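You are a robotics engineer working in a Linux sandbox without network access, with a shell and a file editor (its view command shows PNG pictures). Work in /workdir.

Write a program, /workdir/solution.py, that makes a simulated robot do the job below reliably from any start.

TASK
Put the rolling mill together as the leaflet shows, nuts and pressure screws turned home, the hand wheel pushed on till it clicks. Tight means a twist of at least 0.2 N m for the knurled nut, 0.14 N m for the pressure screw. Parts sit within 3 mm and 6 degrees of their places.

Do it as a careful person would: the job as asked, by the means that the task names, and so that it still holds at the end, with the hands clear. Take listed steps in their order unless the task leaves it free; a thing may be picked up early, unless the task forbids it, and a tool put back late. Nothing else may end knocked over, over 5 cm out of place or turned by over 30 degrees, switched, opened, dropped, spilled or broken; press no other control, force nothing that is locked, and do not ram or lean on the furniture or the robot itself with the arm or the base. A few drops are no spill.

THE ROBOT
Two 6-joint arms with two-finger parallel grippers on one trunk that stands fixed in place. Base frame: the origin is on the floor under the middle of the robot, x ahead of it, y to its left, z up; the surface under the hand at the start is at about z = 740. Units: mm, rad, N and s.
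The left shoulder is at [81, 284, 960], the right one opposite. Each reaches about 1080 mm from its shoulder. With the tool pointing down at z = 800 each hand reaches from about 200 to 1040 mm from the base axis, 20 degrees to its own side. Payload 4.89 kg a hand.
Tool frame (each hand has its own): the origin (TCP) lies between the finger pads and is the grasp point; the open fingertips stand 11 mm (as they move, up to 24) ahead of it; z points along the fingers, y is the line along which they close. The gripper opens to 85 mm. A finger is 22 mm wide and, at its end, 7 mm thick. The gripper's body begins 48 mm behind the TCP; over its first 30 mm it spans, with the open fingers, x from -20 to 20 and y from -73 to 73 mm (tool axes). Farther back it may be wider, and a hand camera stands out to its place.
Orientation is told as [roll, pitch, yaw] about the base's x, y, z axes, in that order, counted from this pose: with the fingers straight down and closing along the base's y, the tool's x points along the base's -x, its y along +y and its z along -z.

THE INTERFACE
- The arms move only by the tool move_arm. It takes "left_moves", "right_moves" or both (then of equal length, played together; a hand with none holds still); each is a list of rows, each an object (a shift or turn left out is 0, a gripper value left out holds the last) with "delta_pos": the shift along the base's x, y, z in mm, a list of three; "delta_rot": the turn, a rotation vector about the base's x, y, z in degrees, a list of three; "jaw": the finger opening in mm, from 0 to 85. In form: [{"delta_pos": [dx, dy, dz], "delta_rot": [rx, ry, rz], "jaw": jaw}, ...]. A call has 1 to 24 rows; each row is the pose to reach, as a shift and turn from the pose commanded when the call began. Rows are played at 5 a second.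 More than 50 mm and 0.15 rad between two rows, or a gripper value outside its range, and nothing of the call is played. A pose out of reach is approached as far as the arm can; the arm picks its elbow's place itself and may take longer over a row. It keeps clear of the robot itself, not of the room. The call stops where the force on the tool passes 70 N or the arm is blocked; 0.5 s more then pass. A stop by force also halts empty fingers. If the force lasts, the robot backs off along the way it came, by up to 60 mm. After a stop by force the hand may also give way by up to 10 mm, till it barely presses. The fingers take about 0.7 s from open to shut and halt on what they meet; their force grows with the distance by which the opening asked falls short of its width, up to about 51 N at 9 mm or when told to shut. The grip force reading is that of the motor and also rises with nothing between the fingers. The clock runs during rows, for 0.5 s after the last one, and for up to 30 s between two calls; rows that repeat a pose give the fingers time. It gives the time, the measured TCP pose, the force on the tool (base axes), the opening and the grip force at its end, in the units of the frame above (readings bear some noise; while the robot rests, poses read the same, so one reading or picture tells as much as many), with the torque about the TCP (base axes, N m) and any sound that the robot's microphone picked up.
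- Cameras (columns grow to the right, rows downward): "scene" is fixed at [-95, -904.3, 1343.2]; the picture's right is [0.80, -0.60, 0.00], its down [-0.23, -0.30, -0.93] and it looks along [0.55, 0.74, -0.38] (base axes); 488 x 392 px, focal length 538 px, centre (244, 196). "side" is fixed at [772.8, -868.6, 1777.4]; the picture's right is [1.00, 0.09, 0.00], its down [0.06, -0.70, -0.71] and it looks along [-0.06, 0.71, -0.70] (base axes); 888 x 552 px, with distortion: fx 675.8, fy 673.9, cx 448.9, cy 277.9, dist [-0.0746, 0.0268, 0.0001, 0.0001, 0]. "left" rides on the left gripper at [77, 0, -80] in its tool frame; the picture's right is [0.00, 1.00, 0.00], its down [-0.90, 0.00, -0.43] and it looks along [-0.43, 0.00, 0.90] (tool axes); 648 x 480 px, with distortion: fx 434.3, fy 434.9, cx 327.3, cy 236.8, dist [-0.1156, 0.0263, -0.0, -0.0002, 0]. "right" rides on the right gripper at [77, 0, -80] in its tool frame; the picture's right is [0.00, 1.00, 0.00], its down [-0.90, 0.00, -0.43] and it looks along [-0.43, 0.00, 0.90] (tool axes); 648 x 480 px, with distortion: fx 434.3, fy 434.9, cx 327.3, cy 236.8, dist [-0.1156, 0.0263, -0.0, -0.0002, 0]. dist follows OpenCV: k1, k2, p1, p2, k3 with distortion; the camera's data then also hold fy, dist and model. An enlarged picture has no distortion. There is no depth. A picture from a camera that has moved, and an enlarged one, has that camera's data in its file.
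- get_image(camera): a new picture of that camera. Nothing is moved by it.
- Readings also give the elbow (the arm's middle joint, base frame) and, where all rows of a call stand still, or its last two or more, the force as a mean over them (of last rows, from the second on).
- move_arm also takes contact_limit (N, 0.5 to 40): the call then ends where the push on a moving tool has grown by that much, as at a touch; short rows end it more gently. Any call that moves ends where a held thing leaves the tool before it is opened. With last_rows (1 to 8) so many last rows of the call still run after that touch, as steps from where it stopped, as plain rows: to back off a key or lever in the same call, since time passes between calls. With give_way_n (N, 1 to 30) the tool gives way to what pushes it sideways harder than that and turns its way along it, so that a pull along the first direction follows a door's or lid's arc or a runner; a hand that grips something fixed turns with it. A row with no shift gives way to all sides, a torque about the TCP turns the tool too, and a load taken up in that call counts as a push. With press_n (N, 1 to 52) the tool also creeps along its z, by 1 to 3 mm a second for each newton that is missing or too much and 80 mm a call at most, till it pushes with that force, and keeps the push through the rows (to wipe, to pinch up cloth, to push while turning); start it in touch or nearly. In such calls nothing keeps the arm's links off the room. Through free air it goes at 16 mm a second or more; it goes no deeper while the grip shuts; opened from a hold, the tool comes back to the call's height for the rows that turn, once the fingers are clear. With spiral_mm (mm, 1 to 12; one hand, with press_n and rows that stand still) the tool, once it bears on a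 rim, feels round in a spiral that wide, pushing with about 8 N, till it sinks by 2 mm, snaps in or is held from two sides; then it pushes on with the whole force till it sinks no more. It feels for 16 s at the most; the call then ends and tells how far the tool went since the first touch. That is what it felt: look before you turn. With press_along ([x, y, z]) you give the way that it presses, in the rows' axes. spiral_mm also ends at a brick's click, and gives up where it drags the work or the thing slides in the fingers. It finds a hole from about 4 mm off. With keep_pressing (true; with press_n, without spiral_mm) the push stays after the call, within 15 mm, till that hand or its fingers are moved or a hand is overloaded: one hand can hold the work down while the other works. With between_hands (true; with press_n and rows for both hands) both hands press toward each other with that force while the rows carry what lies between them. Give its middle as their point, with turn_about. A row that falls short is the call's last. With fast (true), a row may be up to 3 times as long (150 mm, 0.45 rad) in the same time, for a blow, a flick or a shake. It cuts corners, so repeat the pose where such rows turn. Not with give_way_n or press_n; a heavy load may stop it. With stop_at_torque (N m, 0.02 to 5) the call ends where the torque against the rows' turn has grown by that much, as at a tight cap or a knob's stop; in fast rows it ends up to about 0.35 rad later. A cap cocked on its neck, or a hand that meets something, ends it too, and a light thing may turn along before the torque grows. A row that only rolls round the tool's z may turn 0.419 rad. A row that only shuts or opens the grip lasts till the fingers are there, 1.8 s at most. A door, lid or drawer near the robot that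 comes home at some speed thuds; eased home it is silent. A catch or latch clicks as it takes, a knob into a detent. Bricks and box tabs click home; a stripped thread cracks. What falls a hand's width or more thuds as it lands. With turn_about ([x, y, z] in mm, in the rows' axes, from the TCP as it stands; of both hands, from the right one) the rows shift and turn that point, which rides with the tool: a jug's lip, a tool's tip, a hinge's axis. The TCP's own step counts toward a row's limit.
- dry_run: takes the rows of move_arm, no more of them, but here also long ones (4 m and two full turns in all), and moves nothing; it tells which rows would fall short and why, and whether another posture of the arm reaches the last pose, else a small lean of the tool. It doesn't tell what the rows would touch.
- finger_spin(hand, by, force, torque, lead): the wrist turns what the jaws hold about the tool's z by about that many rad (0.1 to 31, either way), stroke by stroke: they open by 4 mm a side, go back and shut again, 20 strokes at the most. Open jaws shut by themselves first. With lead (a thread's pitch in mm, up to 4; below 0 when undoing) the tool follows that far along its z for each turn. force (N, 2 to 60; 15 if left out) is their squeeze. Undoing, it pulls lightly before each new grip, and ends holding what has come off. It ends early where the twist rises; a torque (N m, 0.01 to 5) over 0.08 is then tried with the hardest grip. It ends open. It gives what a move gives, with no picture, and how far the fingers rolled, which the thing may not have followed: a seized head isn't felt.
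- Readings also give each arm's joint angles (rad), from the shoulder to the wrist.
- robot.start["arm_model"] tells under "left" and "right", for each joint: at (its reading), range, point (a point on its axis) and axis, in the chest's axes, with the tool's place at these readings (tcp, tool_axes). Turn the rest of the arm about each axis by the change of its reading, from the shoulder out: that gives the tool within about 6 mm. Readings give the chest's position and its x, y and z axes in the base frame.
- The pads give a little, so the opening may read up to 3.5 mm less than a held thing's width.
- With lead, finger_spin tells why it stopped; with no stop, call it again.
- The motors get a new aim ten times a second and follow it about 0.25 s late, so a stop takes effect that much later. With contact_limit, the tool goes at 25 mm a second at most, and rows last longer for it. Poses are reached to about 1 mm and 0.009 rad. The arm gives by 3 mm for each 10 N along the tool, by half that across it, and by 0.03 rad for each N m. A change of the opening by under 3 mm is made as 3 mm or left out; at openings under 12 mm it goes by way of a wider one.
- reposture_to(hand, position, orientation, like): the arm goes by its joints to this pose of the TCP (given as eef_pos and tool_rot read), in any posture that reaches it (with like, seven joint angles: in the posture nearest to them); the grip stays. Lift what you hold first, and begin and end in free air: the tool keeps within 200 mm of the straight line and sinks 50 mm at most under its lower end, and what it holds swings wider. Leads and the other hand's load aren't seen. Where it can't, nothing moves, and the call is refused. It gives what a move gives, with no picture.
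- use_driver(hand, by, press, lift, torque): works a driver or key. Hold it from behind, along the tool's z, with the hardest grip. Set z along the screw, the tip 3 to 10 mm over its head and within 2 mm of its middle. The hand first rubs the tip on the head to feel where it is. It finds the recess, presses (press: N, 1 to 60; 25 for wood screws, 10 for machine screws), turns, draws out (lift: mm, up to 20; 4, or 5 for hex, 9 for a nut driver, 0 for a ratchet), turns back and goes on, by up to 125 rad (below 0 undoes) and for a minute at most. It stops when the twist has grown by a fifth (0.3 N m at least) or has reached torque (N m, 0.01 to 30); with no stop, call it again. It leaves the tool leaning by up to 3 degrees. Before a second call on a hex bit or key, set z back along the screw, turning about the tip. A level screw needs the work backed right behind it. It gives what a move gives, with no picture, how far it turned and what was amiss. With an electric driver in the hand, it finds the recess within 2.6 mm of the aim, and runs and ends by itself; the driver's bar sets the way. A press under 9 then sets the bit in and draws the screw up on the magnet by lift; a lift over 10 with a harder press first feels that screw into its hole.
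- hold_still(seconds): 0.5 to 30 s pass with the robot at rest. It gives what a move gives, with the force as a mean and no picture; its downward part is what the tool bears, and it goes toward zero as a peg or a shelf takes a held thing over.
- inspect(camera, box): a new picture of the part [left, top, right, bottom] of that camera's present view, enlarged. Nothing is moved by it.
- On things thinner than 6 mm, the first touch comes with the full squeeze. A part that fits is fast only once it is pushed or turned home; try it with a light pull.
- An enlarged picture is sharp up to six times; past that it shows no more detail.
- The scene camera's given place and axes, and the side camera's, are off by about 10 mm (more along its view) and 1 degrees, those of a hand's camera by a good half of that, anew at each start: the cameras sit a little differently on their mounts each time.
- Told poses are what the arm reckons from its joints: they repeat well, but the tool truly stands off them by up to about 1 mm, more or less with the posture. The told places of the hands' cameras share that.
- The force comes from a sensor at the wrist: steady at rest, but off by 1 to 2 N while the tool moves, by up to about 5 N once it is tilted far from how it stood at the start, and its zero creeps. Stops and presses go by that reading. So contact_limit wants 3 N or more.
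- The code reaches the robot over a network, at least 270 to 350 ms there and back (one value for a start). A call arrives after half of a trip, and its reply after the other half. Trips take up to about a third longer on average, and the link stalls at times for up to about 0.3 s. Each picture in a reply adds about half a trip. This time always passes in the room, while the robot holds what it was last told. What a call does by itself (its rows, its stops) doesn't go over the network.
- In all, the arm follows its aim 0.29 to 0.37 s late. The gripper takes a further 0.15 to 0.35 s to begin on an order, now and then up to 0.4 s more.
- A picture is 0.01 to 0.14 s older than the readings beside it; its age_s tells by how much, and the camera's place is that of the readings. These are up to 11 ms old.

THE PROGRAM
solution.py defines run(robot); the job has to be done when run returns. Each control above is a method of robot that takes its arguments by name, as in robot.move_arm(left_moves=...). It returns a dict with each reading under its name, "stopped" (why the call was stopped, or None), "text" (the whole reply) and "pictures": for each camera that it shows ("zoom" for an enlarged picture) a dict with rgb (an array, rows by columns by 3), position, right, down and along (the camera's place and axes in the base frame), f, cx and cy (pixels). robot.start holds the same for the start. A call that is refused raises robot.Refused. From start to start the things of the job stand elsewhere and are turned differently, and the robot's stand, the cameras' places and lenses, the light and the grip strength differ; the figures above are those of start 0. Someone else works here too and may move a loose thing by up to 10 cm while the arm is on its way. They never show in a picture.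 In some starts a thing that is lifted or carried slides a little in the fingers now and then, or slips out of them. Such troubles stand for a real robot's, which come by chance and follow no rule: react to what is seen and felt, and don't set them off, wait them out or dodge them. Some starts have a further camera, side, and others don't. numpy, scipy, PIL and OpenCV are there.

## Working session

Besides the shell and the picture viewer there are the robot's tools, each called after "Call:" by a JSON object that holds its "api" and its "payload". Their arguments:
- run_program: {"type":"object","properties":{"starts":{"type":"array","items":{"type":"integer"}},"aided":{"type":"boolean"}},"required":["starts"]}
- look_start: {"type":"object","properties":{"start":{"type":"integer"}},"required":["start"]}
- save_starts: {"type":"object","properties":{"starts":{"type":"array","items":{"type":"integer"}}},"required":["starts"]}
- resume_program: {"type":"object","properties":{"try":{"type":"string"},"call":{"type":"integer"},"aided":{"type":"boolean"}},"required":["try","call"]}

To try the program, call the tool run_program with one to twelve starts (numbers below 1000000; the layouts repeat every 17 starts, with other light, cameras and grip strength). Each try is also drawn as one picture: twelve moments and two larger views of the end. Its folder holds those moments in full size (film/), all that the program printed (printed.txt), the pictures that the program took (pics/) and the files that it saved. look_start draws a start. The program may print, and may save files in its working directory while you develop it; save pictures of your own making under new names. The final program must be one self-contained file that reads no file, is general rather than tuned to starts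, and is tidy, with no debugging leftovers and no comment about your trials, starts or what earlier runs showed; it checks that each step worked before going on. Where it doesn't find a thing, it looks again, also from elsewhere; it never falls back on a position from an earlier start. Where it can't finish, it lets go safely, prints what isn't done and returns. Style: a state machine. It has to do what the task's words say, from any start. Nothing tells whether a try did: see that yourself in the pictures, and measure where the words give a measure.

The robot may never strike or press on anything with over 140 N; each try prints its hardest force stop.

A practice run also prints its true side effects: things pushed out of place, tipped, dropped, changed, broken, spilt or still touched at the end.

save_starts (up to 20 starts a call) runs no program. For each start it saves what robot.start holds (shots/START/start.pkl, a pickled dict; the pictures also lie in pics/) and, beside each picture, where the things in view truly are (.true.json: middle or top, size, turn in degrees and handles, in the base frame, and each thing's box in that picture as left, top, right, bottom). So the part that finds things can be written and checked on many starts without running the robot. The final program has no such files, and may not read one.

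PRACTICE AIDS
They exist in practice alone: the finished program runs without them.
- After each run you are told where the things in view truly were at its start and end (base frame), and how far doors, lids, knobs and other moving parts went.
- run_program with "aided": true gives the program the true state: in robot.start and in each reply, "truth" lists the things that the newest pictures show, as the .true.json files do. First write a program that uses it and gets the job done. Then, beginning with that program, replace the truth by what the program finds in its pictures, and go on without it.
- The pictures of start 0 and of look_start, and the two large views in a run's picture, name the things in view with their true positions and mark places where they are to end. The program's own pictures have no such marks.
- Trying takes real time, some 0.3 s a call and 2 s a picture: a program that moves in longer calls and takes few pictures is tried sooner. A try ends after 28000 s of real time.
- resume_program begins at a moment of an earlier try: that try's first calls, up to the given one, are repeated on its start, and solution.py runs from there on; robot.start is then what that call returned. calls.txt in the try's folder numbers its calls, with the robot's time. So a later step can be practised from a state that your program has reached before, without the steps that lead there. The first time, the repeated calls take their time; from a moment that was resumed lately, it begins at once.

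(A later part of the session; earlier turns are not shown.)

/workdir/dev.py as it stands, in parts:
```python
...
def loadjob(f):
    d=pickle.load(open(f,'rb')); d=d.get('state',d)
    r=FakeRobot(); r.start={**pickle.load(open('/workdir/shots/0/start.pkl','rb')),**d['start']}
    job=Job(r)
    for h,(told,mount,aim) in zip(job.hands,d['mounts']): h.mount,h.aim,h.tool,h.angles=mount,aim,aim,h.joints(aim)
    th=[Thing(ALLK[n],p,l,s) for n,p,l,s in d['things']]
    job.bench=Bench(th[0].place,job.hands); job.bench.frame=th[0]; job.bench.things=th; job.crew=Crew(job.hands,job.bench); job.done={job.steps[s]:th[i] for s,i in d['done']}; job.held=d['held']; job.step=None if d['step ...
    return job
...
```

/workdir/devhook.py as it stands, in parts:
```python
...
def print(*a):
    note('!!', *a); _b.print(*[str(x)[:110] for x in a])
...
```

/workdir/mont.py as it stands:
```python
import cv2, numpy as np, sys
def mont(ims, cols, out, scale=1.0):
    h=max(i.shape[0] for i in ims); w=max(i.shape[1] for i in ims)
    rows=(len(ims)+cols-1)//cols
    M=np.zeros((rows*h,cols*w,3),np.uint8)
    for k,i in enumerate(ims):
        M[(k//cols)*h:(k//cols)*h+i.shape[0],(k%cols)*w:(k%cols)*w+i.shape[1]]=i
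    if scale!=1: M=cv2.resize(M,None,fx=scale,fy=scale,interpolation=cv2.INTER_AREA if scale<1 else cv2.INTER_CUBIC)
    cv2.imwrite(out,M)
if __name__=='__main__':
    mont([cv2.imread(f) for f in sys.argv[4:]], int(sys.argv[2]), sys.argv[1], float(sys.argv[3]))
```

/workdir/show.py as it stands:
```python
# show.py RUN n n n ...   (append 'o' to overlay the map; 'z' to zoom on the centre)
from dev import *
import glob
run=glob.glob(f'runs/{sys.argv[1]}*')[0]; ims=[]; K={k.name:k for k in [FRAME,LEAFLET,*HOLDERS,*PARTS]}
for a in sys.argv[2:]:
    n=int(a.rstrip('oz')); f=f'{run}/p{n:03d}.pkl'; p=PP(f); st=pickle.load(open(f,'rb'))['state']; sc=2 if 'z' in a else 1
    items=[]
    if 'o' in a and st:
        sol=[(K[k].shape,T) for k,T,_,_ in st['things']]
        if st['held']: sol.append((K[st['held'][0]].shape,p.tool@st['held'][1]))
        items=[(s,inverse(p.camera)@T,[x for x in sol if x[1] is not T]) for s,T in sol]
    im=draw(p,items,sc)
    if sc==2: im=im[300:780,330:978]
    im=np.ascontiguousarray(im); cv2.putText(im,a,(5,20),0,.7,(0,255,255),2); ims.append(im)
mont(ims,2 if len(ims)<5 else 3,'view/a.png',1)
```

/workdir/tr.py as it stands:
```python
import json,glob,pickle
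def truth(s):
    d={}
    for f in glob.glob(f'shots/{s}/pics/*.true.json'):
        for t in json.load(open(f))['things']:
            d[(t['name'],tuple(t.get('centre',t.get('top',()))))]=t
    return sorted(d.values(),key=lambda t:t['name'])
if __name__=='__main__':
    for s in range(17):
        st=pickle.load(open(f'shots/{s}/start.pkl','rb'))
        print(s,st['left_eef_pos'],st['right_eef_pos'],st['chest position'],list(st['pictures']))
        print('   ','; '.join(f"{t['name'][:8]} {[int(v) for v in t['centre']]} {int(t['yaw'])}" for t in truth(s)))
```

Call:
{"api": "run_program", "payload": {"starts": [2,6,7,8,12,13,15,35,38,43]}}

```text
start 2: the program ran to its end; ended at 2025 s after 480 calls; force stops 0; side effects: none; picture: runs/026_start2/film.png
truly, at the start (base frame, mm): saddle bearing middle [664.0, 157.0, 750.0], turned -90.0 degrees; saddle bearing middle [634.0, 243.0, 750.0], turned -97.0 degrees; double bearing middle [952.0, 69.0, 760.0], turned -160.0 degrees; double bearing middle [729.0, 426.0, 760.0], turned 59.0 degrees; arch bearing middle [932.0, 243.0, 756.0], turned -72.0 degrees; arch bearing middle [798.0, 276.0, 756.0], turned -76.0 degrees; long roller middle [807.0, -189.0, 768.0], turned 0.0 degrees; short roller middle [893.0, -174.0, 768.0], turned -180.0 degrees; bridge plate middle [616.0, 479.0, 746.0], turned 41.0 degrees; bridge plate middle [794.0, 566.0, 746.0], turned -109.0 degrees; feed table middle [694.0, -90.0, 756.0], turned -2.0 degrees; feed table middle [668.0, -367.0, 756.0], turned 75.0 degrees; gear guard middle [817.0, 366.0, 799.0], turned 73.0 degrees; knurled nut middle [923.0, -4.0, 747.0], turned -78.0 degrees; knurled nut middle [636.0, 349.0, 747.0], turned -131.0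 degrees; knurled nut middle [861.0, -24.0, 747.0], turned 46.0 degrees
truly, at the end (base frame, mm): saddle bearing middle [800.0, 48.0, 792.0], turned -90.0 degrees; saddle bearing middle [800.0, 152.0, 792.0], turned -90.0 degrees; double bearing middle [800.0, 48.0, 822.0], turned 90.0 degrees; double bearing middle [800.0, 153.0, 822.0], turned 90.0 degrees; arch bearing middle [800.0, 48.0, 859.0], turned -90.0 degrees; arch bearing middle [800.0, 152.0, 859.0], turned -90.0 degrees; long roller middle [800.0, 97.0, 802.0], turned 0.0 degrees; short roller middle [800.0, 110.0, 843.0], turned 0.0 degrees; bridge plate middle [800.0, 152.0, 883.0], turned 90.0 degrees; bridge plate middle [800.0, 48.0, 883.0], turned -90.0 degrees; feed table middle [862.0, 100.0, 812.0], turned 90.0 degrees; feed table middle [738.0, 100.0, 812.0], turned -90.0 degrees; gear guard middle [800.0, 185.0, 813.0], turned -90.0 degrees; knurled nut middle [765.0, 48.0, 896.0], turned -127.0 degrees; knurled nut middle [835.0, 152.0, 896.0], turned -145.0 degrees; knurled nut middle [765.0, 152.0, 896.0], turned -131.0 degrees
The rolling mill is put together.

start 6: the program ran to its end; ended at 1900 s after 419 calls; force stops 0; side effects: none; picture: runs/026_start6/film.png
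truly, at the start (base frame, mm): saddle bearing middle [423.0, 144.0, 750.0], turned -71.0 degrees; saddle bearing middle [442.0, 275.0, 750.0], turned -54.0 degrees; double bearing middle [534.0, 258.0, 760.0], turned 148.0 degrees; double bearing middle [462.0, 427.0, 760.0], turned 146.0 degrees; arch bearing middle [735.0, 133.0, 756.0], turned -74.0 degrees; arch bearing middle [613.0, 203.0, 756.0], turned -84.0 degrees; long roller middle [607.0, -239.0, 768.0], turned 0.0 degrees; short roller middle [693.0, -224.0, 768.0], turned -180.0 degrees; bridge plate middle [712.0, 434.0, 746.0], turned -154.0 degrees; bridge plate middle [601.0, 457.0, 746.0], turned -61.0 degrees; feed table middle [460.0, -121.0, 756.0], turned -89.0 degrees; feed table middle [439.0, -254.0, 756.0], turned 87.0 degrees; gear guard middle [598.0, 331.0, 799.0], turned -76.0 degrees; knurled nut middle [501.0, 41.0, 747.0], turned 97.0 degrees; knurled nut middle [510.0, -244.0, 747.0], turned 58.0 degrees; knurled nut middle [385.0, 212.0, 747.0], turned 131.0 degrees
truly, at the end (base frame, mm): saddle bearing middle [600.0, -2.0, 792.0], turned -90.0 degrees; saddle bearing middle [600.0, 102.0, 792.0], turned -90.0 degrees; double bearing middle [600.0, -2.0, 822.0], turned 90.0 degrees; double bearing middle [600.0, 103.0, 822.0], turned 90.0 degrees; arch bearing middle [600.0, 102.0, 859.0], turned 90.0 degrees; arch bearing middle [600.0, -2.0, 859.0], turned -90.0 degrees; long roller middle [600.0, 47.0, 802.0], turned 0.0 degrees; short roller middle [600.0, 60.0, 843.0], turned 180.0 degrees; bridge plate middle [600.0, 102.0, 883.0], turned -90.0 degrees; bridge plate middle [600.0, -2.0, 883.0], turned -90.0 degrees; feed table middle [662.0, 50.0, 812.0], turned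 -90.0 degrees; feed table middle [538.0, 50.0, 812.0], turned 90.0 degrees; gear guard middle [600.0, 136.0, 813.0], turned -90.0 degrees; knurled nut middle [565.0, -2.0, 896.0], turned 80.0 degrees; knurled nut middle [635.0, -2.0, 896.0], turned 92.0 degrees; knurled nut middle [635.0, 102.0, 896.0], turned 134.0 degrees
The rolling mill is put together.

start 7: the program ran to its end; ended at 2004 s after 468 calls; force stops 0; side effects: none; picture: runs/026_start7/film.png
truly, at the start (base frame, mm): saddle bearing middle [575.0, 225.0, 750.0], turned -75.0 degrees; saddle bearing middle [566.0, 352.0, 750.0], turned -92.0 degrees; double bearing middle [697.0, 312.0, 760.0], turned 148.0 degrees; double bearing middle [992.0, 391.0, 760.0], turned -40.0 degrees; arch bearing middle [782.0, 260.0, 756.0], turned -122.0 degrees; arch bearing middle [777.0, 366.0, 756.0], turned -86.0 degrees; long roller middle [757.0, -190.0, 768.0], turned 0.0 degrees; short roller middle [843.0, -174.0, 768.0], turned -180.0 degrees; bridge plate middle [607.0, 413.0, 746.0], turned 84.0 degrees; bridge plate middle [782.0, 575.0, 746.0], turned 125.0 degrees; feed table middle [747.0, -45.0, 756.0], turned 172.0 degrees; feed table middle [998.0, -240.0, 756.0], turned 180.0 degrees; gear guard middle [701.0, 431.0, 799.0], turned 88.0 degrees; knurled nut middle [568.0, 127.0, 747.0], turned 151.0 degrees; knurled nut middle [624.0, -162.0, 747.0], turned -102.0 degrees; knurled nut middle [899.0, 2.0, 747.0], turned -160.0 degrees
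truly, at the end (base frame, mm): saddle bearing middle [750.0, 48.0, 792.0], turned -90.0 degrees; saddle bearing middle [750.0, 152.0, 792.0], turned -90.0 degrees; double bearing middle [750.0, 152.0, 822.0], turned 90.0 degrees; double bearing middle [750.0, 48.0, 822.0], turned -90.0 degrees; arch bearing middle [750.0, 48.0, 859.0], turned -90.0 degrees; arch bearing middle [750.0, 152.0, 859.0], turned -90.0 degrees; long roller middle [750.0, 96.0, 802.0], turned 0.0 degrees; short roller middle [750.0, 111.0, 843.0], turned 0.0 degrees; bridge plate middle [751.0, 151.0, 883.0], turned 90.0 degrees; bridge plate middle [750.0, 48.0, 883.0], turned -90.0 degrees; feed table middle [812.0, 100.0, 812.0], turned 90.0 degrees; feed table middle [688.0, 100.0, 812.0], turned -90.0 degrees; gear guard middle [750.0, 185.0, 813.0], turned -90.0 degrees; knurled nut middle [785.0, 48.0, 896.0], turned 142.0 degrees; knurled nut middle [715.0, 152.0, 896.0], turned -92.0 degrees; knurled nut middle [715.0, 48.0, 896.0], turned 160.0 degrees
The rolling mill is put together.

start 8: the program ran to its end; ended at 792 s after 336 calls; force stops 0; side effects: none; picture: runs/026_start8/film.png
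truly, at the start (base frame, mm): saddle bearing middle [604.0, 257.0, 750.0], turned -75.0 degrees; saddle bearing middle [681.0, 257.0, 750.0], turned -111.0 degrees; double bearing middle [634.0, 175.0, 760.0], turned 26.0 degrees; double bearing middle [624.0, 482.0, 760.0], turned 75.0 degrees; arch bearing middle [825.0, 241.0, 756.0], turned -118.0 degrees; arch bearing middle [842.0, 322.0, 756.0], turned -91.0 degrees; long roller middle [807.0, -240.0, 768.0], turned 0.0 degrees; short roller middle [893.0, -224.0, 768.0], turned -180.0 degrees; bridge plate middle [756.0, 385.0, 746.0], turned -102.0 degrees; bridge plate middle [774.0, 498.0, 746.0], turned -29.0 degrees; feed table middle [933.0, -92.0, 756.0], turned -152.0 degrees; feed table middle [640.0, -192.0, 756.0], turned 122.0 degrees; gear guard middle [894.0, 418.0, 799.0], turned 143.0 degrees; knurled nut middle [772.0, 310.0, 747.0], turned 145.0 degrees; knurled nut middle [847.0, -66.0, 747.0], turned -109.0 degrees; knurled nut middle [922.0, 53.0, 747.0], turned 25.0 degrees
truly, at the end (base frame, mm): saddle bearing middle [800.0, -2.0, 792.0], turned -90.0 degrees; saddle bearing middle [800.0, 102.0, 792.0], turned -90.0 degrees; double bearing middle [800.0, 102.0, 822.0], turned 90.0 degrees; double bearing middle [624.0, 482.0, 760.0], turned 75.0 degrees; arch bearing middle [825.0, 241.0, 756.0], turned -118.0 degrees; arch bearing middle [842.0, 322.0, 756.0], turned -91.0 degrees; long roller middle [800.0, 46.0, 802.0], turned -1.0 degrees; short roller middle [893.0, -224.0, 768.0], turned -180.0 degrees; bridge plate middle [756.0, 385.0, 746.0], turned -102.0 degrees; bridge plate middle [774.0, 498.0, 746.0], turned -29.0 degrees; feed table middle [933.0, -92.0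, 756.0], turned -152.0 degrees; feed table middle [640.0, -192.0, 756.0], turned 122.0 degrees; gear guard middle [894.0, 418.0, 799.0], turned 143.0 degrees; knurled nut middle [772.0, 310.0, 747.0], turned 145.0 degrees; knurled nut middle [847.0, -66.0, 747.0], turned -109.0 degrees; knurled nut middle [922.0, 53.0, 747.0], turned 25.0 degrees
Setback: the left arm was stopped on its way: the tool fell short of its aim
Setback: the left arm was stopped on its way: the tool fell short of its aim
Setback: the left arm was stopped on its way: the tool fell short of its aim
Setback: the left arm was stopped on its way: the tool fell short of its aim
Setback: the left arm was stopped on its way: the tool fell short of its aim
Setback: the left arm was stopped on its way: the tool fell short of its aim
Setback: the left arm was stopped on its way: the tool fell short of its aim
Setback: the left arm was stopped on its way: the tool fell short of its aim
Setback: the left arm was stopped on its way: the tool fell short of its aim
Not done: double bearing, short roller, arch bearing, arch bearing, bridge plate, bridge plate, knurled nut, k

start 12: the program ran to its end; ended at 2023 s after 455 calls; force stops 0; side effects: none; picture: runs/026_start12/film.png
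truly, at the start (base frame, mm): saddle bearing middle [425.0, 221.0, 750.0], turned -122.0 degrees; saddle bearing middle [437.0, 316.0, 750.0], turned -65.0 degrees; double bearing middle [750.0, 194.0, 760.0], turned -55.0 degrees; double bearing middle [797.0, 368.0, 760.0], turned -99.0 degrees; arch bearing middle [519.0, 191.0, 756.0], turned -83.0 degrees; arch bearing middle [542.0, 276.0, 756.0], turned -120.0 degrees; long roller middle [607.0, -240.0, 768.0], turned 0.0 degrees; short roller middle [693.0, -224.0, 768.0], turned -180.0 degrees; bridge plate middle [601.0, 500.0, 746.0], turned 170.0 degrees; bridge plate middle [501.0, 411.0, 746.0], turned -112.0 degrees; feed table middle [447.0, -42.0, 756.0], turned 110.0 degrees; feed table middle [436.0, -438.0, 756.0], turned -153.0 degrees; gear guard middle [653.0, 261.0, 799.0], turned -172.0 degrees; knurled nut middle [720.0, 88.0, 747.0], turned 27.0 degrees; knurled nut middle [406.0, 115.0, 747.0], turned -24.0 degrees; knurled nut middle [498.0, -151.0, 747.0], turned 116.0 degrees
truly, at the end (base frame, mm): saddle bearing middle [600.0, -2.0, 792.0], turned -90.0 degrees; saddle bearing middle [600.0, 102.0, 792.0], turned -90.0 degrees; double bearing middle [600.0, -2.0, 822.0], turned -90.0 degrees; double bearing middle [600.0, 102.0, 822.0], turned -90.0 degrees; arch bearing middle [600.0, -2.0, 859.0], turned -90.0 degrees; arch bearing middle [600.0, 102.0, 859.0], turned -90.0 degrees; long roller middle [600.0, 46.0, 802.0], turned 0.0 degrees; short roller middle [600.0, 61.0, 843.0], turned 180.0 degrees; bridge plate middle [599.0, -1.0, 883.0], turned 90.0 degrees; bridge plate middle [600.0, 101.0, 883.0], turned -90.0 degrees; feed table middle [662.0, 49.0, 812.0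], turned 90.0 degrees; feed table middle [538.0, 50.0, 812.0], turned -90.0 degrees; gear guard middle [600.0, 136.0, 813.0], turned -90.0 degrees; knurled nut middle [635.0, 102.0, 896.0], turned -10.0 degrees; knurled nut middle [635.0, -2.0, 896.0], turned 0.0 degrees; knurled nut middle [565.0, 102.0, 896.0], turned 134.0 degrees
Setback: the left arm was stopped on its way: stopped in row 5 (left hand): the held thing left the tool; the 
The rolling mill is put together.

start 13: the program ran to its end; ended at 1911 s after 444 calls; force stops 0; side effects: none; picture: runs/026_start13/film.png
truly, at the start (base frame, mm): saddle bearing middle [561.0, 260.0, 750.0], turned -62.0 degrees; saddle bearing middle [627.0, 397.0, 750.0], turned -110.0 degrees; double bearing middle [713.0, 434.0, 760.0], turned -8.0 degrees; double bearing middle [819.0, 441.0, 760.0], turned -107.0 degrees; arch bearing middle [874.0, 240.0, 756.0], turned -109.0 degrees; arch bearing middle [735.0, 321.0, 756.0], turned -87.0 degrees; long roller middle [757.0, -189.0, 768.0], turned 0.0 degrees; short roller middle [843.0, -174.0, 768.0], turned -180.0 degrees; bridge plate middle [570.0, 107.0, 746.0], turned -89.0 degrees; bridge plate middle [687.0, 540.0, 746.0], turned -46.0 degrees; feed table middle [591.0, -10.0, 756.0], turned -66.0 degrees; feed table middle [631.0, -109.0, 756.0], turned 41.0 degrees; gear guard middle [627.0, 338.0, 799.0], turned 81.0 degrees; knurled nut middle [654.0, 142.0, 747.0], turned 96.0 degrees; knurled nut middle [863.0, -21.0, 747.0], turned 73.0 degrees; knurled nut middle [882.0, 116.0, 747.0], turned 51.0 degrees
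truly, at the end (base frame, mm): saddle bearing middle [750.0, 152.0, 792.0], turned -90.0 degrees; saddle bearing middle [750.0, 48.0, 792.0], turned -90.0 degrees; double bearing middle [750.0, 152.0, 822.0], turned -90.0 degrees; double bearing middle [750.0, 48.0, 822.0], turned -90.0 degrees; arch bearing middle [750.0, 152.0, 859.0], turned -90.0 degrees; arch bearing middle [750.0, 48.0, 859.0], turned -90.0 degrees; long roller middle [750.0, 97.0, 802.0], turned 0.0 degrees; short roller middle [750.0, 110.0, 843.0], turned 180.0 degrees; bridge plate middle [750.0, 151.0, 883.0], turned -90.0 degrees; bridge plate middle [750.0, 48.0, 883.0], turned -90.0 degrees; feed table middle [812.0, 100.0, 812.0], turned -90.0 degrees; feed table middle [688.0, 100.0, 812.0], turned 90.0 degrees; gear guard middle [750.0, 186.0, 813.0], turned -90.0 degrees; knurled nut middle [715.0, 48.0, 896.0], turned 77.0 degrees; knurled nut middle [715.0, 152.0, 896.0], turned 42.0 degrees; knurled nut middle [785.0, 152.0, 896.0], turned 49.0 degrees
The rolling mill is put together.

start 15: the program ran to its end; ended at 2066 s after 483 calls; force stops 0; side effects: none; picture: runs/026_start15/film.png
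truly, at the start (base frame, mm): saddle bearing middle [601.0, 249.0, 750.0], turned -86.0 degrees; saddle bearing middle [593.0, 340.0, 750.0], turned -67.0 degrees; double bearing middle [676.0, 422.0, 760.0], turned 75.0 degrees; double bearing middle [589.0, -8.0, 760.0], turned 73.0 degrees; arch bearing middle [772.0, 246.0, 756.0], turned -103.0 degrees; arch bearing middle [743.0, 370.0, 756.0], turned -94.0 degrees; long roller middle [757.0, -190.0, 768.0], turned 0.0 degrees; short roller middle [843.0, -174.0, 768.0], turned -180.0 degrees; bridge plate middle [591.0, 505.0, 746.0], turned -155.0 degrees; bridge plate middle [777.0, 563.0, 746.0], turned -17.0 degrees; feed table middle [574.0, 112.0, 756.0], turned -80.0 degrees; feed table middle [558.0, -134.0, 756.0], turned 9.0 degrees; gear guard middle [935.0, 478.0, 799.0], turned -121.0 degrees; knurled nut middle [822.0, -51.0, 747.0], turned -57.0 degrees; knurled nut middle [670.0, -188.0, 747.0], turned 35.0 degrees; knurled nut middle [746.0, 317.0, 747.0], turned 69.0 degrees
truly, at the end (base frame, mm): saddle bearing middle [750.0, 152.0, 792.0], turned -90.0 degrees; saddle bearing middle [750.0, 48.0, 792.0], turned 90.0 degrees; double bearing middle [750.0, 152.0, 822.0], turned 90.0 degrees; double bearing middle [750.0, 48.0, 822.0], turned 90.0 degrees; arch bearing middle [750.0, 48.0, 859.0], turned 90.0 degrees; arch bearing middle [750.0, 152.0, 859.0], turned -90.0 degrees; long roller middle [750.0, 96.0, 802.0], turned 0.0 degrees; short roller middle [751.0, 110.0, 843.0], turned -180.0 degrees; bridge plate middle [750.0, 152.0, 883.0], turned -90.0 degrees; bridge plate middle [749.0, 48.0, 883.0], turned -90.0 degrees; feed table middle [812.0, 100.0, 812.0], turned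 -90.0 degrees; feed table middle [688.0, 100.0, 812.0], turned 90.0 degrees; gear guard middle [750.0, 185.0, 813.0], turned -90.0 degrees; knurled nut middle [715.0, 48.0, 896.0], turned 141.0 degrees; knurled nut middle [785.0, 48.0, 896.0], turned 56.0 degrees; knurled nut middle [785.0, 152.0, 896.0], turned 46.0 degrees
Setback: the fingers missed the saddle bearing
Setback: the saddle bearing did not come up
The rolling mill is put together.

start 35: the program ran to its end; ended at 2004 s after 480 calls; force stops 0; side effects: none; picture: runs/026_start35/film.png
truly, at the start (base frame, mm): saddle bearing middle [679.0, 257.0, 750.0], turned -82.0 degrees; saddle bearing middle [759.0, 402.0, 750.0], turned -95.0 degrees; double bearing middle [692.0, 35.0, 760.0], turned -12.0 degrees; double bearing middle [736.0, 473.0, 760.0], turned -53.0 degrees; arch bearing middle [750.0, 304.0, 756.0], turned -91.0 degrees; arch bearing middle [848.0, 332.0, 756.0], turned -55.0 degrees; long roller middle [857.0, -190.0, 768.0], turned 0.0 degrees; short roller middle [943.0, -174.0, 768.0], turned -180.0 degrees; bridge plate middle [699.0, 137.0, 746.0], turned -9.0 degrees; bridge plate middle [681.0, 567.0, 746.0], turned -7.0 degrees; feed table middle [755.0, -70.0, 756.0], turned -66.0 degrees; feed table middle [738.0, -156.0, 756.0], turned -75.0 degrees; gear guard middle [896.0, 453.0, 799.0], turned 118.0 degrees; knurled nut middle [983.0, 6.0, 747.0], turned -54.0 degrees; knurled nut middle [822.0, -20.0, 747.0], turned 131.0 degrees; knurled nut middle [845.0, 246.0, 747.0], turned -153.0 degrees
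truly, at the end (base frame, mm): saddle bearing middle [850.0, 47.0, 792.0], turned -90.0 degrees; saddle bearing middle [850.0, 152.0, 792.0], turned -90.0 degrees; double bearing middle [850.0, 47.0, 822.0], turned 90.0 degrees; double bearing middle [850.0, 152.0, 822.0], turned -90.0 degrees; arch bearing middle [850.0, 152.0, 859.0], turned -90.0 degrees; arch bearing middle [850.0, 48.0, 859.0], turned -90.0 degrees; long roller middle [851.0, 96.0, 802.0], turned 0.0 degrees; short roller middle [850.0, 110.0, 843.0], turned 0.0 degrees; bridge plate middle [850.0, 151.0, 883.0], turned 89.0 degrees; bridge plate middle [849.0, 48.0, 883.0], turned 90.0 degrees; feed table middle [912.0, 100.0, 812.0], turned -90.0 degrees; feed table middle [788.0, 99.0, 812.0], turned -90.0 degrees; gear guard middle [850.0, 185.0, 813.0], turned -90.0 degrees; knurled nut middle [815.0, 48.0, 896.0], turned -77.0 degrees; knurled nut middle [885.0, 48.0, 896.0], turned 79.0 degrees; knurled nut middle [885.0, 152.0, 896.0], turned 161.0 degrees
Setback: the fingers met something over the bridge plate
Setback: the feed table can't be fitted as it is held
The rolling mill is put together.

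start 38: the program ran to its end; ended at 1990 s after 471 calls; force stops 0; side effects: none; picture: runs/026_start38/film.png
truly, at the start (base frame, mm): saddle bearing middle [681.0, 319.0, 750.0], turned -63.0 degrees; saddle bearing middle [551.0, 261.0, 750.0], turned -60.0 degrees; double bearing middle [850.0, 413.0, 760.0], turned 20.0 degrees; double bearing middle [550.0, 430.0, 760.0], turned 93.0 degrees; arch bearing middle [679.0, 204.0, 756.0], turned -111.0 degrees; arch bearing middle [775.0, 312.0, 756.0], turned -80.0 degrees; long roller middle [757.0, -239.0, 768.0], turned 0.0 degrees; short roller middle [843.0, -224.0, 768.0], turned -180.0 degrees; bridge plate middle [733.0, 424.0, 746.0], turned 57.0 degrees; bridge plate middle [575.0, 523.0, 746.0], turned -67.0 degrees; feed table middle [679.0, -215.0, 756.0], turned -93.0 degrees; feed table middle [596.0, 28.0, 756.0], turned -30.0 degrees; gear guard middle [599.0, 101.0, 799.0], turned 94.0 degrees; knurled nut middle [883.0, 82.0, 747.0], turned 90.0 degrees; knurled nut middle [913.0, -131.0, 747.0], turned -151.0 degrees; knurled nut middle [863.0, 182.0, 747.0], turned -7.0 degrees
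truly, at the end (base frame, mm): saddle bearing middle [750.0, 103.0, 792.0], turned -90.0 degrees; saddle bearing middle [750.0, -2.0, 792.0], turned -90.0 degrees; double bearing middle [750.0, 103.0, 822.0], turned 90.0 degrees; double bearing middle [750.0, -2.0, 822.0], turned -90.0 degrees; arch bearing middle [750.0, -2.0, 859.0], turned -90.0 degrees; arch bearing middle [750.0, 102.0, 859.0], turned -90.0 degrees; long roller middle [750.0, 47.0, 802.0], turned 0.0 degrees; short roller middle [750.0, 61.0, 843.0], turned 0.0 degrees; bridge plate middle [750.0, 102.0, 883.0], turned 90.0 degrees; bridge plate middle [750.0, -2.0, 883.0], turned -90.0 degrees; feed table middle [812.0, 50.0, 812.0], turned 90.0 degrees; feed table middle [688.0, 50.0, 812.0], turned -90.0 degrees; gear guard middle [750.0, 135.0, 813.0], turned -90.0 degrees; knurled nut middle [785.0, 102.0, 896.0], turned 62.0 degrees; knurled nut middle [715.0, -2.0, 896.0], turned 175.0 degrees; knurled nut middle [785.0, -2.0, 896.0], turned 14.0 degrees
The rolling mill is put together.

start 43: the program ran to its end; ended at 2100 s after 501 calls; force stops 0; side effects: none; picture: runs/026_start43/film.png
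truly, at the start (base frame, mm): saddle bearing middle [655.0, 223.0, 750.0], turned -124.0 degrees; saddle bearing middle [677.0, 363.0, 750.0], turned -93.0 degrees; double bearing middle [998.0, 101.0, 760.0], turned 22.0 degrees; double bearing middle [639.0, 579.0, 760.0], turned -20.0 degrees; arch bearing middle [869.0, 246.0, 756.0], turned -90.0 degrees; arch bearing middle [757.0, 385.0, 756.0], turned -91.0 degrees; long roller middle [857.0, -189.0, 768.0], turned 0.0 degrees; short roller middle [943.0, -174.0, 768.0], turned -180.0 degrees; bridge plate middle [953.0, 493.0, 746.0], turned 84.0 degrees; bridge plate middle [804.0, 553.0, 746.0], turned 121.0 degrees; feed table middle [733.0, 147.0, 756.0], turned 85.0 degrees; feed table middle [733.0, -113.0, 756.0], turned -116.0 degrees; gear guard middle [669.0, 476.0, 799.0], turned -39.0 degrees; knurled nut middle [823.0, 349.0, 747.0], turned 39.0 degrees; knurled nut middle [875.0, 316.0, 747.0], turned 109.0 degrees; knurled nut middle [719.0, 257.0, 747.0], turned -18.0 degrees
truly, at the end (base frame, mm): saddle bearing middle [850.0, 48.0, 792.0], turned -90.0 degrees; saddle bearing middle [850.0, 152.0, 792.0], turned -90.0 degrees; double bearing middle [850.0, 153.0, 822.0], turned -90.0 degrees; double bearing middle [850.0, 48.0, 822.0], turned 90.0 degrees; arch bearing middle [850.0, 48.0, 859.0], turned 90.0 degrees; arch bearing middle [850.0, 152.0, 859.0], turned -90.0 degrees; long roller middle [851.0, 97.0, 802.0], turned 0.0 degrees; short roller middle [850.0, 112.0, 843.0], turned 0.0 degrees; bridge plate middle [850.0, 152.0, 883.0], turned 90.0 degrees; bridge plate middle [850.0, 48.0, 883.0], turned -90.0 degrees; feed table middle [788.0, 100.0, 812.0], turned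 90.0 degrees; feed table middle [912.0, 100.0, 812.0], turned -90.0 degrees; gear guard middle [850.0, 185.0, 813.0], turned -90.0 degrees; knurled nut middle [885.0, 152.0, 896.0], turned 26.0 degrees; knurled nut middle [885.0, 48.0, 896.0], turned -73.0 degrees; knurled nut middle [815.0, 152.0, 896.0], turned -36.0 degrees
The rolling mill is put together.
```

```bash
cd /workdir && grep -n -B9 -A6 '!! Setback' runs/026_start8/log.txt | cut -c1-230 | head -70; grep -c leant runs/026_start*/log.txt
```

```text
206-  #127 t=310 move l5  -> [800.5 101.9 959.5] F[ 0.5 -0.2 -0.4] w37.5 g0.1 
207-== verify step 3 double bearing cpu 33
208-  #128 t=314 move l11 [85] -> [790.2 140.9 945.7] F[-0.1  0.1 -0.3] w85.1 g0.0 
209-  [p048 left]
210-seat 0.78 0.31
211-== choose step 4 double bearing cpu 33
212-plan left double bearing [625.91 482.29 760.88] tilt 60.06 skew 0 w 45 goal [622.57  79.4  781.16]
213-== approach step 4 double bearing cpu 34
214-  #130 t=318 move l15 [59] -> [616.2 404.9 897.9] F[ 1.1 -1.3  1.5] w59.1 g0.0 
215:!! Setback: the left arm was stopped on its way: the tool fell short of its aim
216-== recover step 4 double bearing cpu 34
217-== search step 4 double bearing cpu 34
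218-  #131 t=324 move l22 [85] -> [537.7 430.3 965.9] F[1.  0.4 0.2] w85.1 g0.0 
219-  [p049 left]
220-lacking ['arch bearing'] []
221-  #133 t=327 move l5 [85] -> [545.2 404.8 978.3] F[0.5 0.1 0.1] w85.1 g0.1 
--
245-lacking ['arch bearing'] []
246-  #150 t=360 move r7 [85] -> [ 609.4 -299.9  977.7] F[ 0.4 -0.1  0.1] w85.1 g0.0 
247-  [p058 right]
248-lacking ['arch bearing'] []
249-== choose step 4 double bearing cpu 37
250-plan left double bearing [626.04 482.1  760.89] tilt 60.23 skew 0 w 45 goal [622.57  79.4  781.16]
251-== approach step 4 double bearing cpu 38
252-  #152 t=365 move r13  -> [ 288.8 -559.4 1150.6] F[0.5 0.4 0.1] w85.1 g0.0 
253-  #153 t=369 move l21 [59] -> [604.8 419.  911.4] F[ 0.8 -1.1  1.7] w59.1 g0.0 
254:!! Setback: the left arm was stopped on its way: the tool fell short of its aim
255-== recover step 4 double bearing cpu 38
256-== search step 4 double bearing cpu 38
257-  #154 t=374 move l21 [85] -> [535.9 432.1 965.8] F[0.6 0.  0.1] w85.1 g0.0 
258-  [p059 left]
259-lacking ['arch bearing'] []
260-  #156 t=378 move l5 [85] -> [532.5 419.8 978.1] F[ 0.4 -0.2 -0.1] w85.1 g0.1 
--
284-lacking ['arch bearing'] []
285-  #173 t=414 move r7 [85] -> [ 609.1 -299.9  977.7] F[ 0.1  0.3 -0.3] w85.1 g0.2 
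286-  [p068 right]
287-lacking ['arch bearing'] []
288-== choose step 4 double bearing cpu 41
289-plan left double bearing [626.3  482.19 760.85] tilt 60.23 skew 0 w 45 goal [622.57  79.4  781.16]
290-== approach step 4 double bearing cpu 41
291-  #175 t=419 move r13  -> [ 288.9 -558.7 1150.6] F[ 0.1 -0.5  0. ] w85.1 g0.1 
292-  #176 t=424 move l21 [59] -> [603.9 418.6 911.6] F[ 0.7 -1.   1.9] w59.1 g0.1 
293:!! Setback: the left arm was stopped on its way: the tool fell short of its aim
294-== recover step 4 double bearing cpu 41
295-== search step 4 double bearing cpu 41
296-  #177 t=429 move l21 [85] -> [537.4 432.6 965.7] F[ 1.2  0.1 -0.3] w85.1 g0.2 
297-  [p069 left]
298-lacking ['arch bearing'] []
299-  #179 t=432 move l5 [85] -> [532.6 419.2 977.9] F[ 0.4 -0.1  0.2] w85.1 g0.0 
--
323-lacking ['arch bearing'] []
324-  #196 t=466 move r7 [85] -> [ 610.  -299.4  978.1] F[ 0.7  0.4 -0.7] w85.1 g0.1 
325-  [p078 right]
326-lacking ['arch bearing'] []
327-== choose step 4 double bearing cpu 44
328-plan left double bearing [626.22 482.4  760.83] tilt 60.23 skew 0 w 45 goal [622.57  79.4  781.16]
329-== approach step 4 double bearing cpu 45
330-  #198 t=472 move r13  -> [ 289.4 -558.4 1150.9] F[0.  1.1 0.3] w85.1 g0.1 
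331-  #199 t=476 move l21 [59] -> [604.6 419.2 912.1] F[ 0.4 -1.4  1.5] w59.1 g0.0 
332:!! Setback: the left arm was stopped on its way: the tool fell short of its aim
333-== recover step 4 double bearing cpu 45
334-== search step 4 double bearing cpu 45
335-  #200 t=482 move l21 [85] -> [535.5 432.2 965.7] F[ 0.5  0.1 -0.3] w85.1 g0.0 
336-  [p079 left]
337-lacking ['arch bearing'] []
338-  #202 t=485 move l5 [85] -> [533.2 419.5 977.1] F[ 0.2  0.1 -0.2] w85.1 g0.0 
--
362-lacking ['arch bearing'] []
363-  #219 t=520 move r7 [85] -> [ 610.4 -299.2  978.3] F[-0.2  0.4 -0.4] w85.1 g0.1 
runs/026_start12/log.txt:0
runs/026_start13/log.txt:0
runs/026_start15/log.txt:0
runs/026_start2/log.txt:0
runs/026_start35/log.txt:0
runs/026_start38/log.txt:0
runs/026_start43/log.txt:0
runs/026_start6/log.txt:0
runs/026_start7/log.txt:0
runs/026_start8/log.txt:0
```

```bash
cd /workdir && for s in 12 15 35; do echo "=== $s"; grep -n -B7 -A12 '!! Setback' runs/026_start$s/log.txt | cut -c1-200; done
```

```text
=== 12
497-  #251 t=850 move l6 contact=5.0 -> [471.4  38.8 769.2] F[0.6 0.2 0.1] w38.9 g0.0 
498-  #252 t=852 move l1 [0] -> [471.4  38.8 769.4] F[0.6 0.1 0.1] w25.9 g53.8 
499-  [p087 left]
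500-held 0.77 [-0.18  0.18  0.45 -0.02 -0.04  0.88] [ 0.46  0.   -0.67  0.08 -0.88 -0.01]
501-  #254 t=854 move l3  -> [471.5  38.8 809. ] F[ 0.1  0.3 -1. ] w25.9 g54.3 
502-== carry step 12 knurled nut cpu 34
503-  #255 t=856 move l11  -> [475.1  37.  929.5] F[ 0.2  0.3 -0.6] w0.0 g43.1 STOP stopped in row 5 (left hand): the held thing left the tool; the commanded pose is now the  heard: thud
504:!! Setback: the left arm was stopped on its way: stopped in row 5 (left hand): the held thing left the tool; the commanded pose is now the measured one
505-== recover step 12 knurled nut cpu 34
506-== search step 12 knurled nut cpu 34
507-  #256 t=860 move l6 [85] -> [399.4  39.  976.9] F[1. 0. 0.] w84.7 g0.0 
508-  [p088 left]
509-lacking [] []
510-== choose step 12 knurled nut cpu 35
511-plan left knurled nut [ 498.15 -152.53  748.17] tilt 0.04 skew 0 w 24.8 goal None
512-== approach step 12 knurled nut cpu 35
513-  #258 t=864 move l10 [39] -> [ 498.7 -152.5  828.5] F[ 0.4  0.3 -0.1] w39.6 g0.1 
514-  [p089 left]
515-seen 0.71 [-0.18  0.32  0.2  -0.02 -0.02 -0.84]
516-== grasp step 12 knurled nut cpu 35
=== 15
55-  #43 t=99 move r13  -> [ 289.2 -559.8 1151.1] F[0.6 0.5 0.6] w85.3 g0.1 
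56-  #44 t=103 move l13 [44] -> [594.2 340.4 829.9] F[-0.1  0.5 -0.3] w44.3 g0.1 
57-  [p020 left]
58-seen 0.78 [ 0.18 -0.24 -0.24  0.02 -0.03 -0.01]
59-== grasp step 0 saddle bearing cpu 18
60-  #46 t=107 move l7 contact=5.0 -> [593.8 340.5 770.2] F[ 0.   0.2 -0.6] w44.3 g0.1 
61-  #47 t=108 move l1 [0] -> [593.8 340.5 770.1] F[ 0.1  0.3 -0.2] w0.0 g40.2 
62:!! Setback: the fingers missed the saddle bearing
63-== recover step 0 saddle bearing cpu 18
64-  #48 t=112 move l7 contact=10.0 -> [594.  340.9 830. ] F[ 0.3  0.5 -0.6] w0.0 g40.0 
65-== search step 0 saddle bearing cpu 18
66-  #49 t=114 move l6 [85] -> [522.2 340.5 977.7] F[ 0.4  0.4 -0.4] w85.3 g0.0 
67-  [p021 left]
68-lacking [] []
69-== choose step 0 saddle bearing cpu 19
70-plan left saddle bearing [602.66 250.6  750.91] tilt 0.05 skew 0 w 30 goal None
71-== approach step 0 saddle bearing cpu 20
72-  #51 t=118 move l7 [44] -> [602.1 249.6 830.3] F[ 0.8  0.4 -0.3] w44.3 g0.0 
73-  [p022 left]
74-seen 0.78 [-0.31 -0.3  -0.35  0.   -0.04 -0.14]
--
126-seen 0.76 [-2.33  0.62 -0.53 -0.04  0.02  0.07]
127-== grasp step 1 saddle bearing cpu 23
128-  #80 t=184 move l7 contact=5.0 -> [563.6 231.4 769.4] F[0.3 0.3 0.1] w44.6 g0.1 
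129-  #81 t=186 move l1 [0] -> [563.7 231.5 769.4] F[0.1 0.6 0.1] w29.9 g49.8 
130-  [p031 left]
131-held 0.78 [ 0.3  -0.58 -0.13 -0.11 -0.02  0.16] [-0.03  0.    0.12  0.07 -0.61 -0.04]
132-  #83 t=188 move l3  -> [563.4 231.5 809.3] F[-0.3  0.  -0.3] w0.0 g34.5 STOP stopped in row 3 (left hand): the held thing left the tool; the commanded pose is now the 
133:!! Setback: the saddle bearing did not come up
134-== recover step 1 saddle bearing cpu 23
135-== search step 1 saddle bearing cpu 23
136-  #84 t=193 move l17 [85] -> [492.6 220.1 977.5] F[ 0.7  0.3 -0.6] w85.0 g0.1 
137-  [p032 left]
138-lacking [] []
139-== choose step 1 saddle bearing cpu 24
140-plan left saddle bearing [564.38 221.48 750.91] tilt 0.01 skew 0 w 30 goal None
141-== approach step 1 saddle bearing cpu 24
142-  #86 t=199 move l16 [44] -> [563.6 220.7 829.6] F[ 0.5  0.3 -0.3] w43.9 g0.0 
143-  [p033 left]
144-seen 0.8 [-0.   -0.71 -0.33 -0.05  0.01  0.07]
145-== grasp step 1 saddle bearing cpu 24
=== 35
362-plan left bridge plate [679.54 566.26 745.32] tilt 45.02 skew 0 w 24 goal [686.01 249.34 739.4 ]
363-== approach step 9 bridge plate cpu 30
364-  #193 t=432 move l20 [38] -> [672.7 503.9 809.1] F[-0.7  1.8  2.1] w38.1 g0.0 
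365-  [p068 left]
366-seen 0.93 [ 0.34 -0.37 -0.7  -0.08  0.    0.07]
367-== grasp step 9 bridge plate cpu 30
368-  #195 t=436 move l7 contact=5.0 -> [677.9 538.2 775.3] F[-1.5  2.9  2.5] w38.1 g0.1 STOP stopped in row 7 (left hand): the force on the tool changed by as much as was asked; the c
369:!! Setback: the fingers met something over the bridge plate
370-== recover step 9 bridge plate cpu 30
371-  #196 t=439 move l7 contact=10.0 -> [676.7 537.4 835.7] F[-1.1  2.1  1.4] w38.1 g0.1 
372-== search step 9 bridge plate cpu 30
373-  #197 t=445 move l24 [85] -> [607.7 493.7 963.8] F[0.2 1.  0.6] w85.3 g0.1 
374-  [p069 left]
375-lacking [] [[683.0, 615.0, 749.0], [881.0, 615.0, 749.0], [883.0, 462.0, 749.0]]
376-== choose step 9 bridge plate cpu 31
377-plan left bridge plate [640.09 515.47 745.22] tilt 39.98 skew 0 w 24 goal [686.01 249.34 739.4 ]
378-== approach step 9 bridge plate cpu 32
379-  #199 t=453 move l24 [38] -> [631.9 461.1 843.9] F[-0.3  1.8  2.6] w37.7 g0.0 
380-  #200 t=454 move l1 [38] -> [630.1 460.6 813.1] F[-0.9  1.7  2.2] w37.7 g0.1 
381-  [p070 left]
--
750-== grasp step 16 feed table cpu 60
751-  #386 t=1802 move l7 contact=5.0 -> [767.4 -63.9 777. ] F[ 0.  -0.5  0.6] w70.0 g0.0 
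752-  #387 t=1805 move l1 [0] -> [767.4 -64.  777.3] F[ 0.7 -0.6  0.4] w56.1 g58.9 
753-  [p125 left]
754-held 0.78 [-0.14  0.33  0.41 -0.01  0.06 -0.07] [ 0.13  0.06 -0.14 -0.08  0.1  -0.03]
755-  #389 t=1807 move l3  -> [767.5 -63.7 816.9] F[ 1.3  0.1 -1.6] w56.1 g58.8 
756-== carry step 16 feed table cpu 60
757:!! Setback: the feed table can't be fitted as it is held
758-== recover step 16 feed table cpu 60
759-== put_back step 16 feed table cpu 60
760-== put_down step 16 feed table cpu 60
761-  #390 t=1810 move l13  -> [690.5  96.3 817.5] F[ 0.8 -0.1 -1. ] w56.1 g58.9 
762-  [p126 left]
763-hold 0.85 [-0.2  -0.07  0.28 -0.05 -0.16 -0.1 ]
764-  #392 t=1813 move l2 contact=5.0 -> [690.9  95.9 802.2] F[ 0.2 -0.1 -0.8] w56.1 g58.7 
765-  #393 t=1815 move l6 contact=5.0 -> [690.3  96.8 777.5] F[ 0.7 -0.4  1.5] w56.1 g58.4 STOP stopped in row 6 (left hand): the force on the tool changed by as much as was asked; the c
766-  #394 t=1817 move l1 [70] -> [690.3  96.8 777.5] F[ 0.9 -0.7  1. ] w70.4 g0.1 
767-  #395 t=1818 move l3  -> [682.6  98.9 837.2] F[ 0.8 -0.4 -0.4] w70.4 g0.0 
768-== choose step 16 feed table cpu 60
769-plan left feed table [676.41  99.34 755.55] tilt 8.0 skew 0 w 56 goal None
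```

```bash
cd /workdir && export OMP_NUM_THREADS=1 && grep -n "lacking" runs/026_start*/log.txt | grep -v "lacking \[\]" | cut -c1-200 | awk -F: '{c[$1]++; if (c[$1]<4) print}'; ls runs/026_start8/state*; sed -n 30,70p runs/026_start8/log.txt | cut -c1-170; python3 show.py 026_start35 68o 69o 70o
```

```text
runs/026_start8/log.txt:50:lacking ['arch bearing'] [[980.0, 441.0, 751.0], [920.0, 292.0, 751.0], [889.0, 423.0, 751.0], [808.0, -259.0, 751.0], [915.0, -164.0, 751.0], [950.0, -99.0, 751.0], [919.0,
runs/026_start8/log.txt:220:lacking ['arch bearing'] []
runs/026_start8/log.txt:223:lacking ['arch bearing'] []
runs/026_start8/state00_60.pkl
runs/026_start8/state01_76.pkl
runs/026_start8/state02_93.pkl
runs/026_start8/state03_112.pkl
runs/026_start8/state04_129.pkl
  #24 t=48 move l10 [85] -> [ 786.9   50.1 1181.1] F[0.1 0.4 0.4] w85.1 g0.2 
  [p011 left]
leaflet [209.42 -56.99  -0.3 ] -4.52 0.67
== survey step 0  cpu 6
  #26 t=53 move l14 [85] -> [592.1 418.6 964.8] F[1.  0.4 0.4] w85.1 g0.2 
  [p012 left]
  #28 t=60 move l7 [85] -> [842.5 418.3 964.1] F[0.5 0.5 0. ] w85.1 g0.0 
  [p013 left]
  #30 t=66 move l7 [85] -> [879.8 198.9 977.2] F[ 0.2 -0.1 -0.1] w85.1 g0.1 
  [p014 left]
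  #32 t=72 move l18  -> [ 328.8  400.9 1149.7] F[ 0.  -0.3  0.3] w85.1 g0.0 
  #33 t=78 move l15 [85] -> [600.1  10.2 977.9] F[ 0.5  0.1 -0.1] w85.1 g0.0 
  [p015 left]
  #35 t=83 move l7 [85] -> [828.3   9.6 965.7] F[0.9 0.2 0.3] w85.1 g0.0 
  [p016 left]
  #37 t=90 move l20  -> [ 328.7  400.1 1149.5] F[0.6 0.  0.1] w85.1 g0.0 
  #38 t=95 move r19 [85] -> [ 859.9 -299.8  978.4] F[-0.2  0.4  0.4] w85.1 g0.0 
  [p017 right]
  #40 t=99 move r7 [85] -> [ 609.  -300.   977.6] F[0.5 0.3 0.2] w85.1 g0.2 
  [p018 right]
lacking ['arch bearing'] [[980.0, 441.0, 751.0], [920.0, 292.0, 751.0], [889.0, 423.0, 751.0], [808.0, -259.0, 751.0], [915.0, -164.0, 751.0], [950.0, -99.0, 751.0], [919
  #42 t=104 move r13  -> [ 289.1 -558.6 1151.3] F[ 0.   0.3 -0.2] w85.1 g0.1 
  #43 t=109 move l19 [85] -> [913.9 396.2 974.9] F[ 0.2 -0.2 -0.1] w85.1 g0.1 
  [p019 left]
  #45 t=111 move l1 [85] -> [918.2 389.8 975.4] F[ 0.  -0.7  0. ] w85.1 g0.0 
  [p020 left]
  #47 t=118 move l20  -> [ 329.5  400.5 1149.9] F[ 0.2 -0.3  0.4] w85.1 g0.1 
  #48 t=123 move l15 [85] -> [823.9 377.3 974.7] F[ 0.2 -0.1  0.5] w85.1 g0.0 
  [p021 left]
  #50 t=127 move l11 [85] -> [874.7 431.6 987.6] F[-0.1 -1.  -0.2] w85.1 g0.1 
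  [p022 left]
  #52 t=132 move l17  -> [ 329.1  400.  1150.3] F[ 0.7 -0.3  0.4] w85.1 g0.1 
  #53 t=140 move r22 [85] -> [ 874.8 -190.3  984.6] F[-0.1  0.5  0.7] w85.1 g0.0 
  [p023 right]
  #55 t=144 move r8 [85] -> [ 869.2 -146.7  984.2] F[ 0.5  0.6 -0.2] w85.1 g0.0 
  [p024 right]
  #57 t=149 move r16 [85] -> [ 921.5 -259.3  923.9] F[ 1.2 -0.8 -1. ] w85.1 g0.0 
  [p025 right]
  #59 t=151 move r1 [85] -> [ 935.4 -261.4  923.6] F[ 1.5 -0.4 -0.9] w85.1 g0.1 
  [p026 right]
== choose step 0 saddle bearing cpu 28
```

View /workdir/view/a.png

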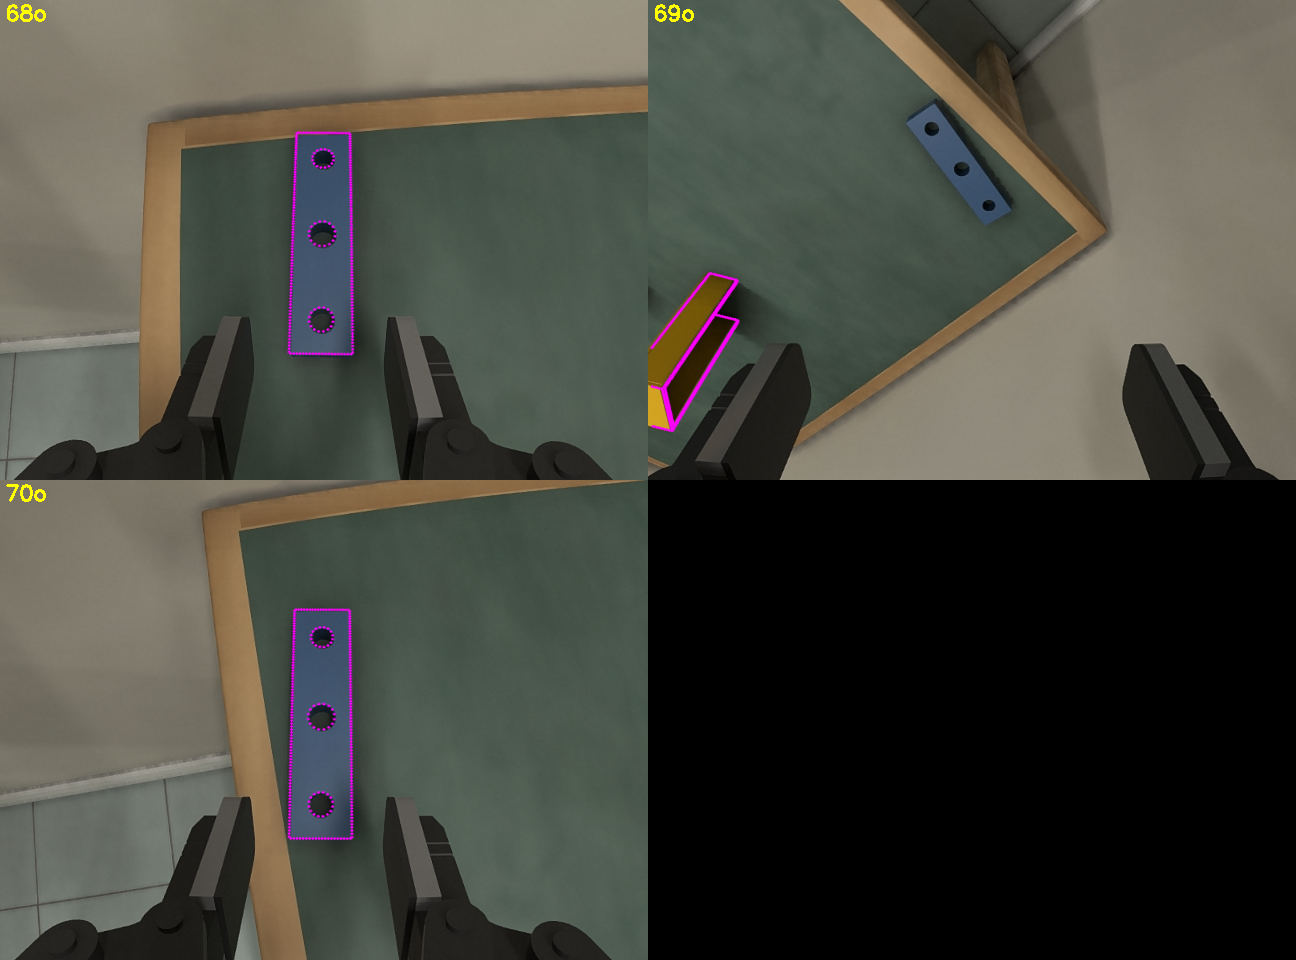

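```bash
cd /workdir && export OMP_NUM_THREADS=1 && python3 show.py 026_start8 14o 21o 22o 15o; python3 - <<'E'
from dev import *
j=loadjob('runs/026_start8/state04_129.pkl')
for t in j.bench.things: print(t.kind.name,t.centre,round(t.score,2), end=' | ')
E
```

```text
frame [801.78  65.32 821.31] 1.0 | leaflet [1108.38  -15.34  872.16] 1.0 | arch bearing [843.92 322.07 756.5 ] 0.85 | double bearing [625.91 482.29 760.88] 0.71 | bridge plate [757.45 385.24 746.15] 0.87 | bridge plate [775.55 498.5  746.13] 0.8 | saddle bearing [827.5  242.23 750.69] 0.51 | knurled nut [773.84 309.18 748.23] 0.83 | screw block [907.15 289.81 750.63] 0.75 | pressure screw [907.48 253.43 766.33] 0.79 | pressure screw [906.96 325.13 766.3 ] 0.82 | gear guard [895.33 422.29 799.81] 0.86 | knurled nut [923.13  52.74 748.16] 0.83 | feed table [ 640.81 -193.16  756.46] 0.66 | knurled nut [739.06 -70.17 748.2 ] 0.79 | knurled nut [848.14 -66.36 748.19] 0.86 | feed table [933.47 -92.74 756.34] 0.78 | roller cradle [ 850.96 -235.88  746.57] 0.66 | short roller [ 893.81 -225.65  767.36] 0.68 | wheel stand [ 680.43 -335.78  755.07] 0.65 | hand wheel [ 680.42 -332.26  792.77] 0.65 | saddle bearing [801.79 101.37 792.66] 1.0 | saddle bearing [801.77  -2.63 792.66] 1.0 | long roller [801.78  45.37 802.66] 1.0 | double bearing [801.79 101.37 822.91] 1.0 | 
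```

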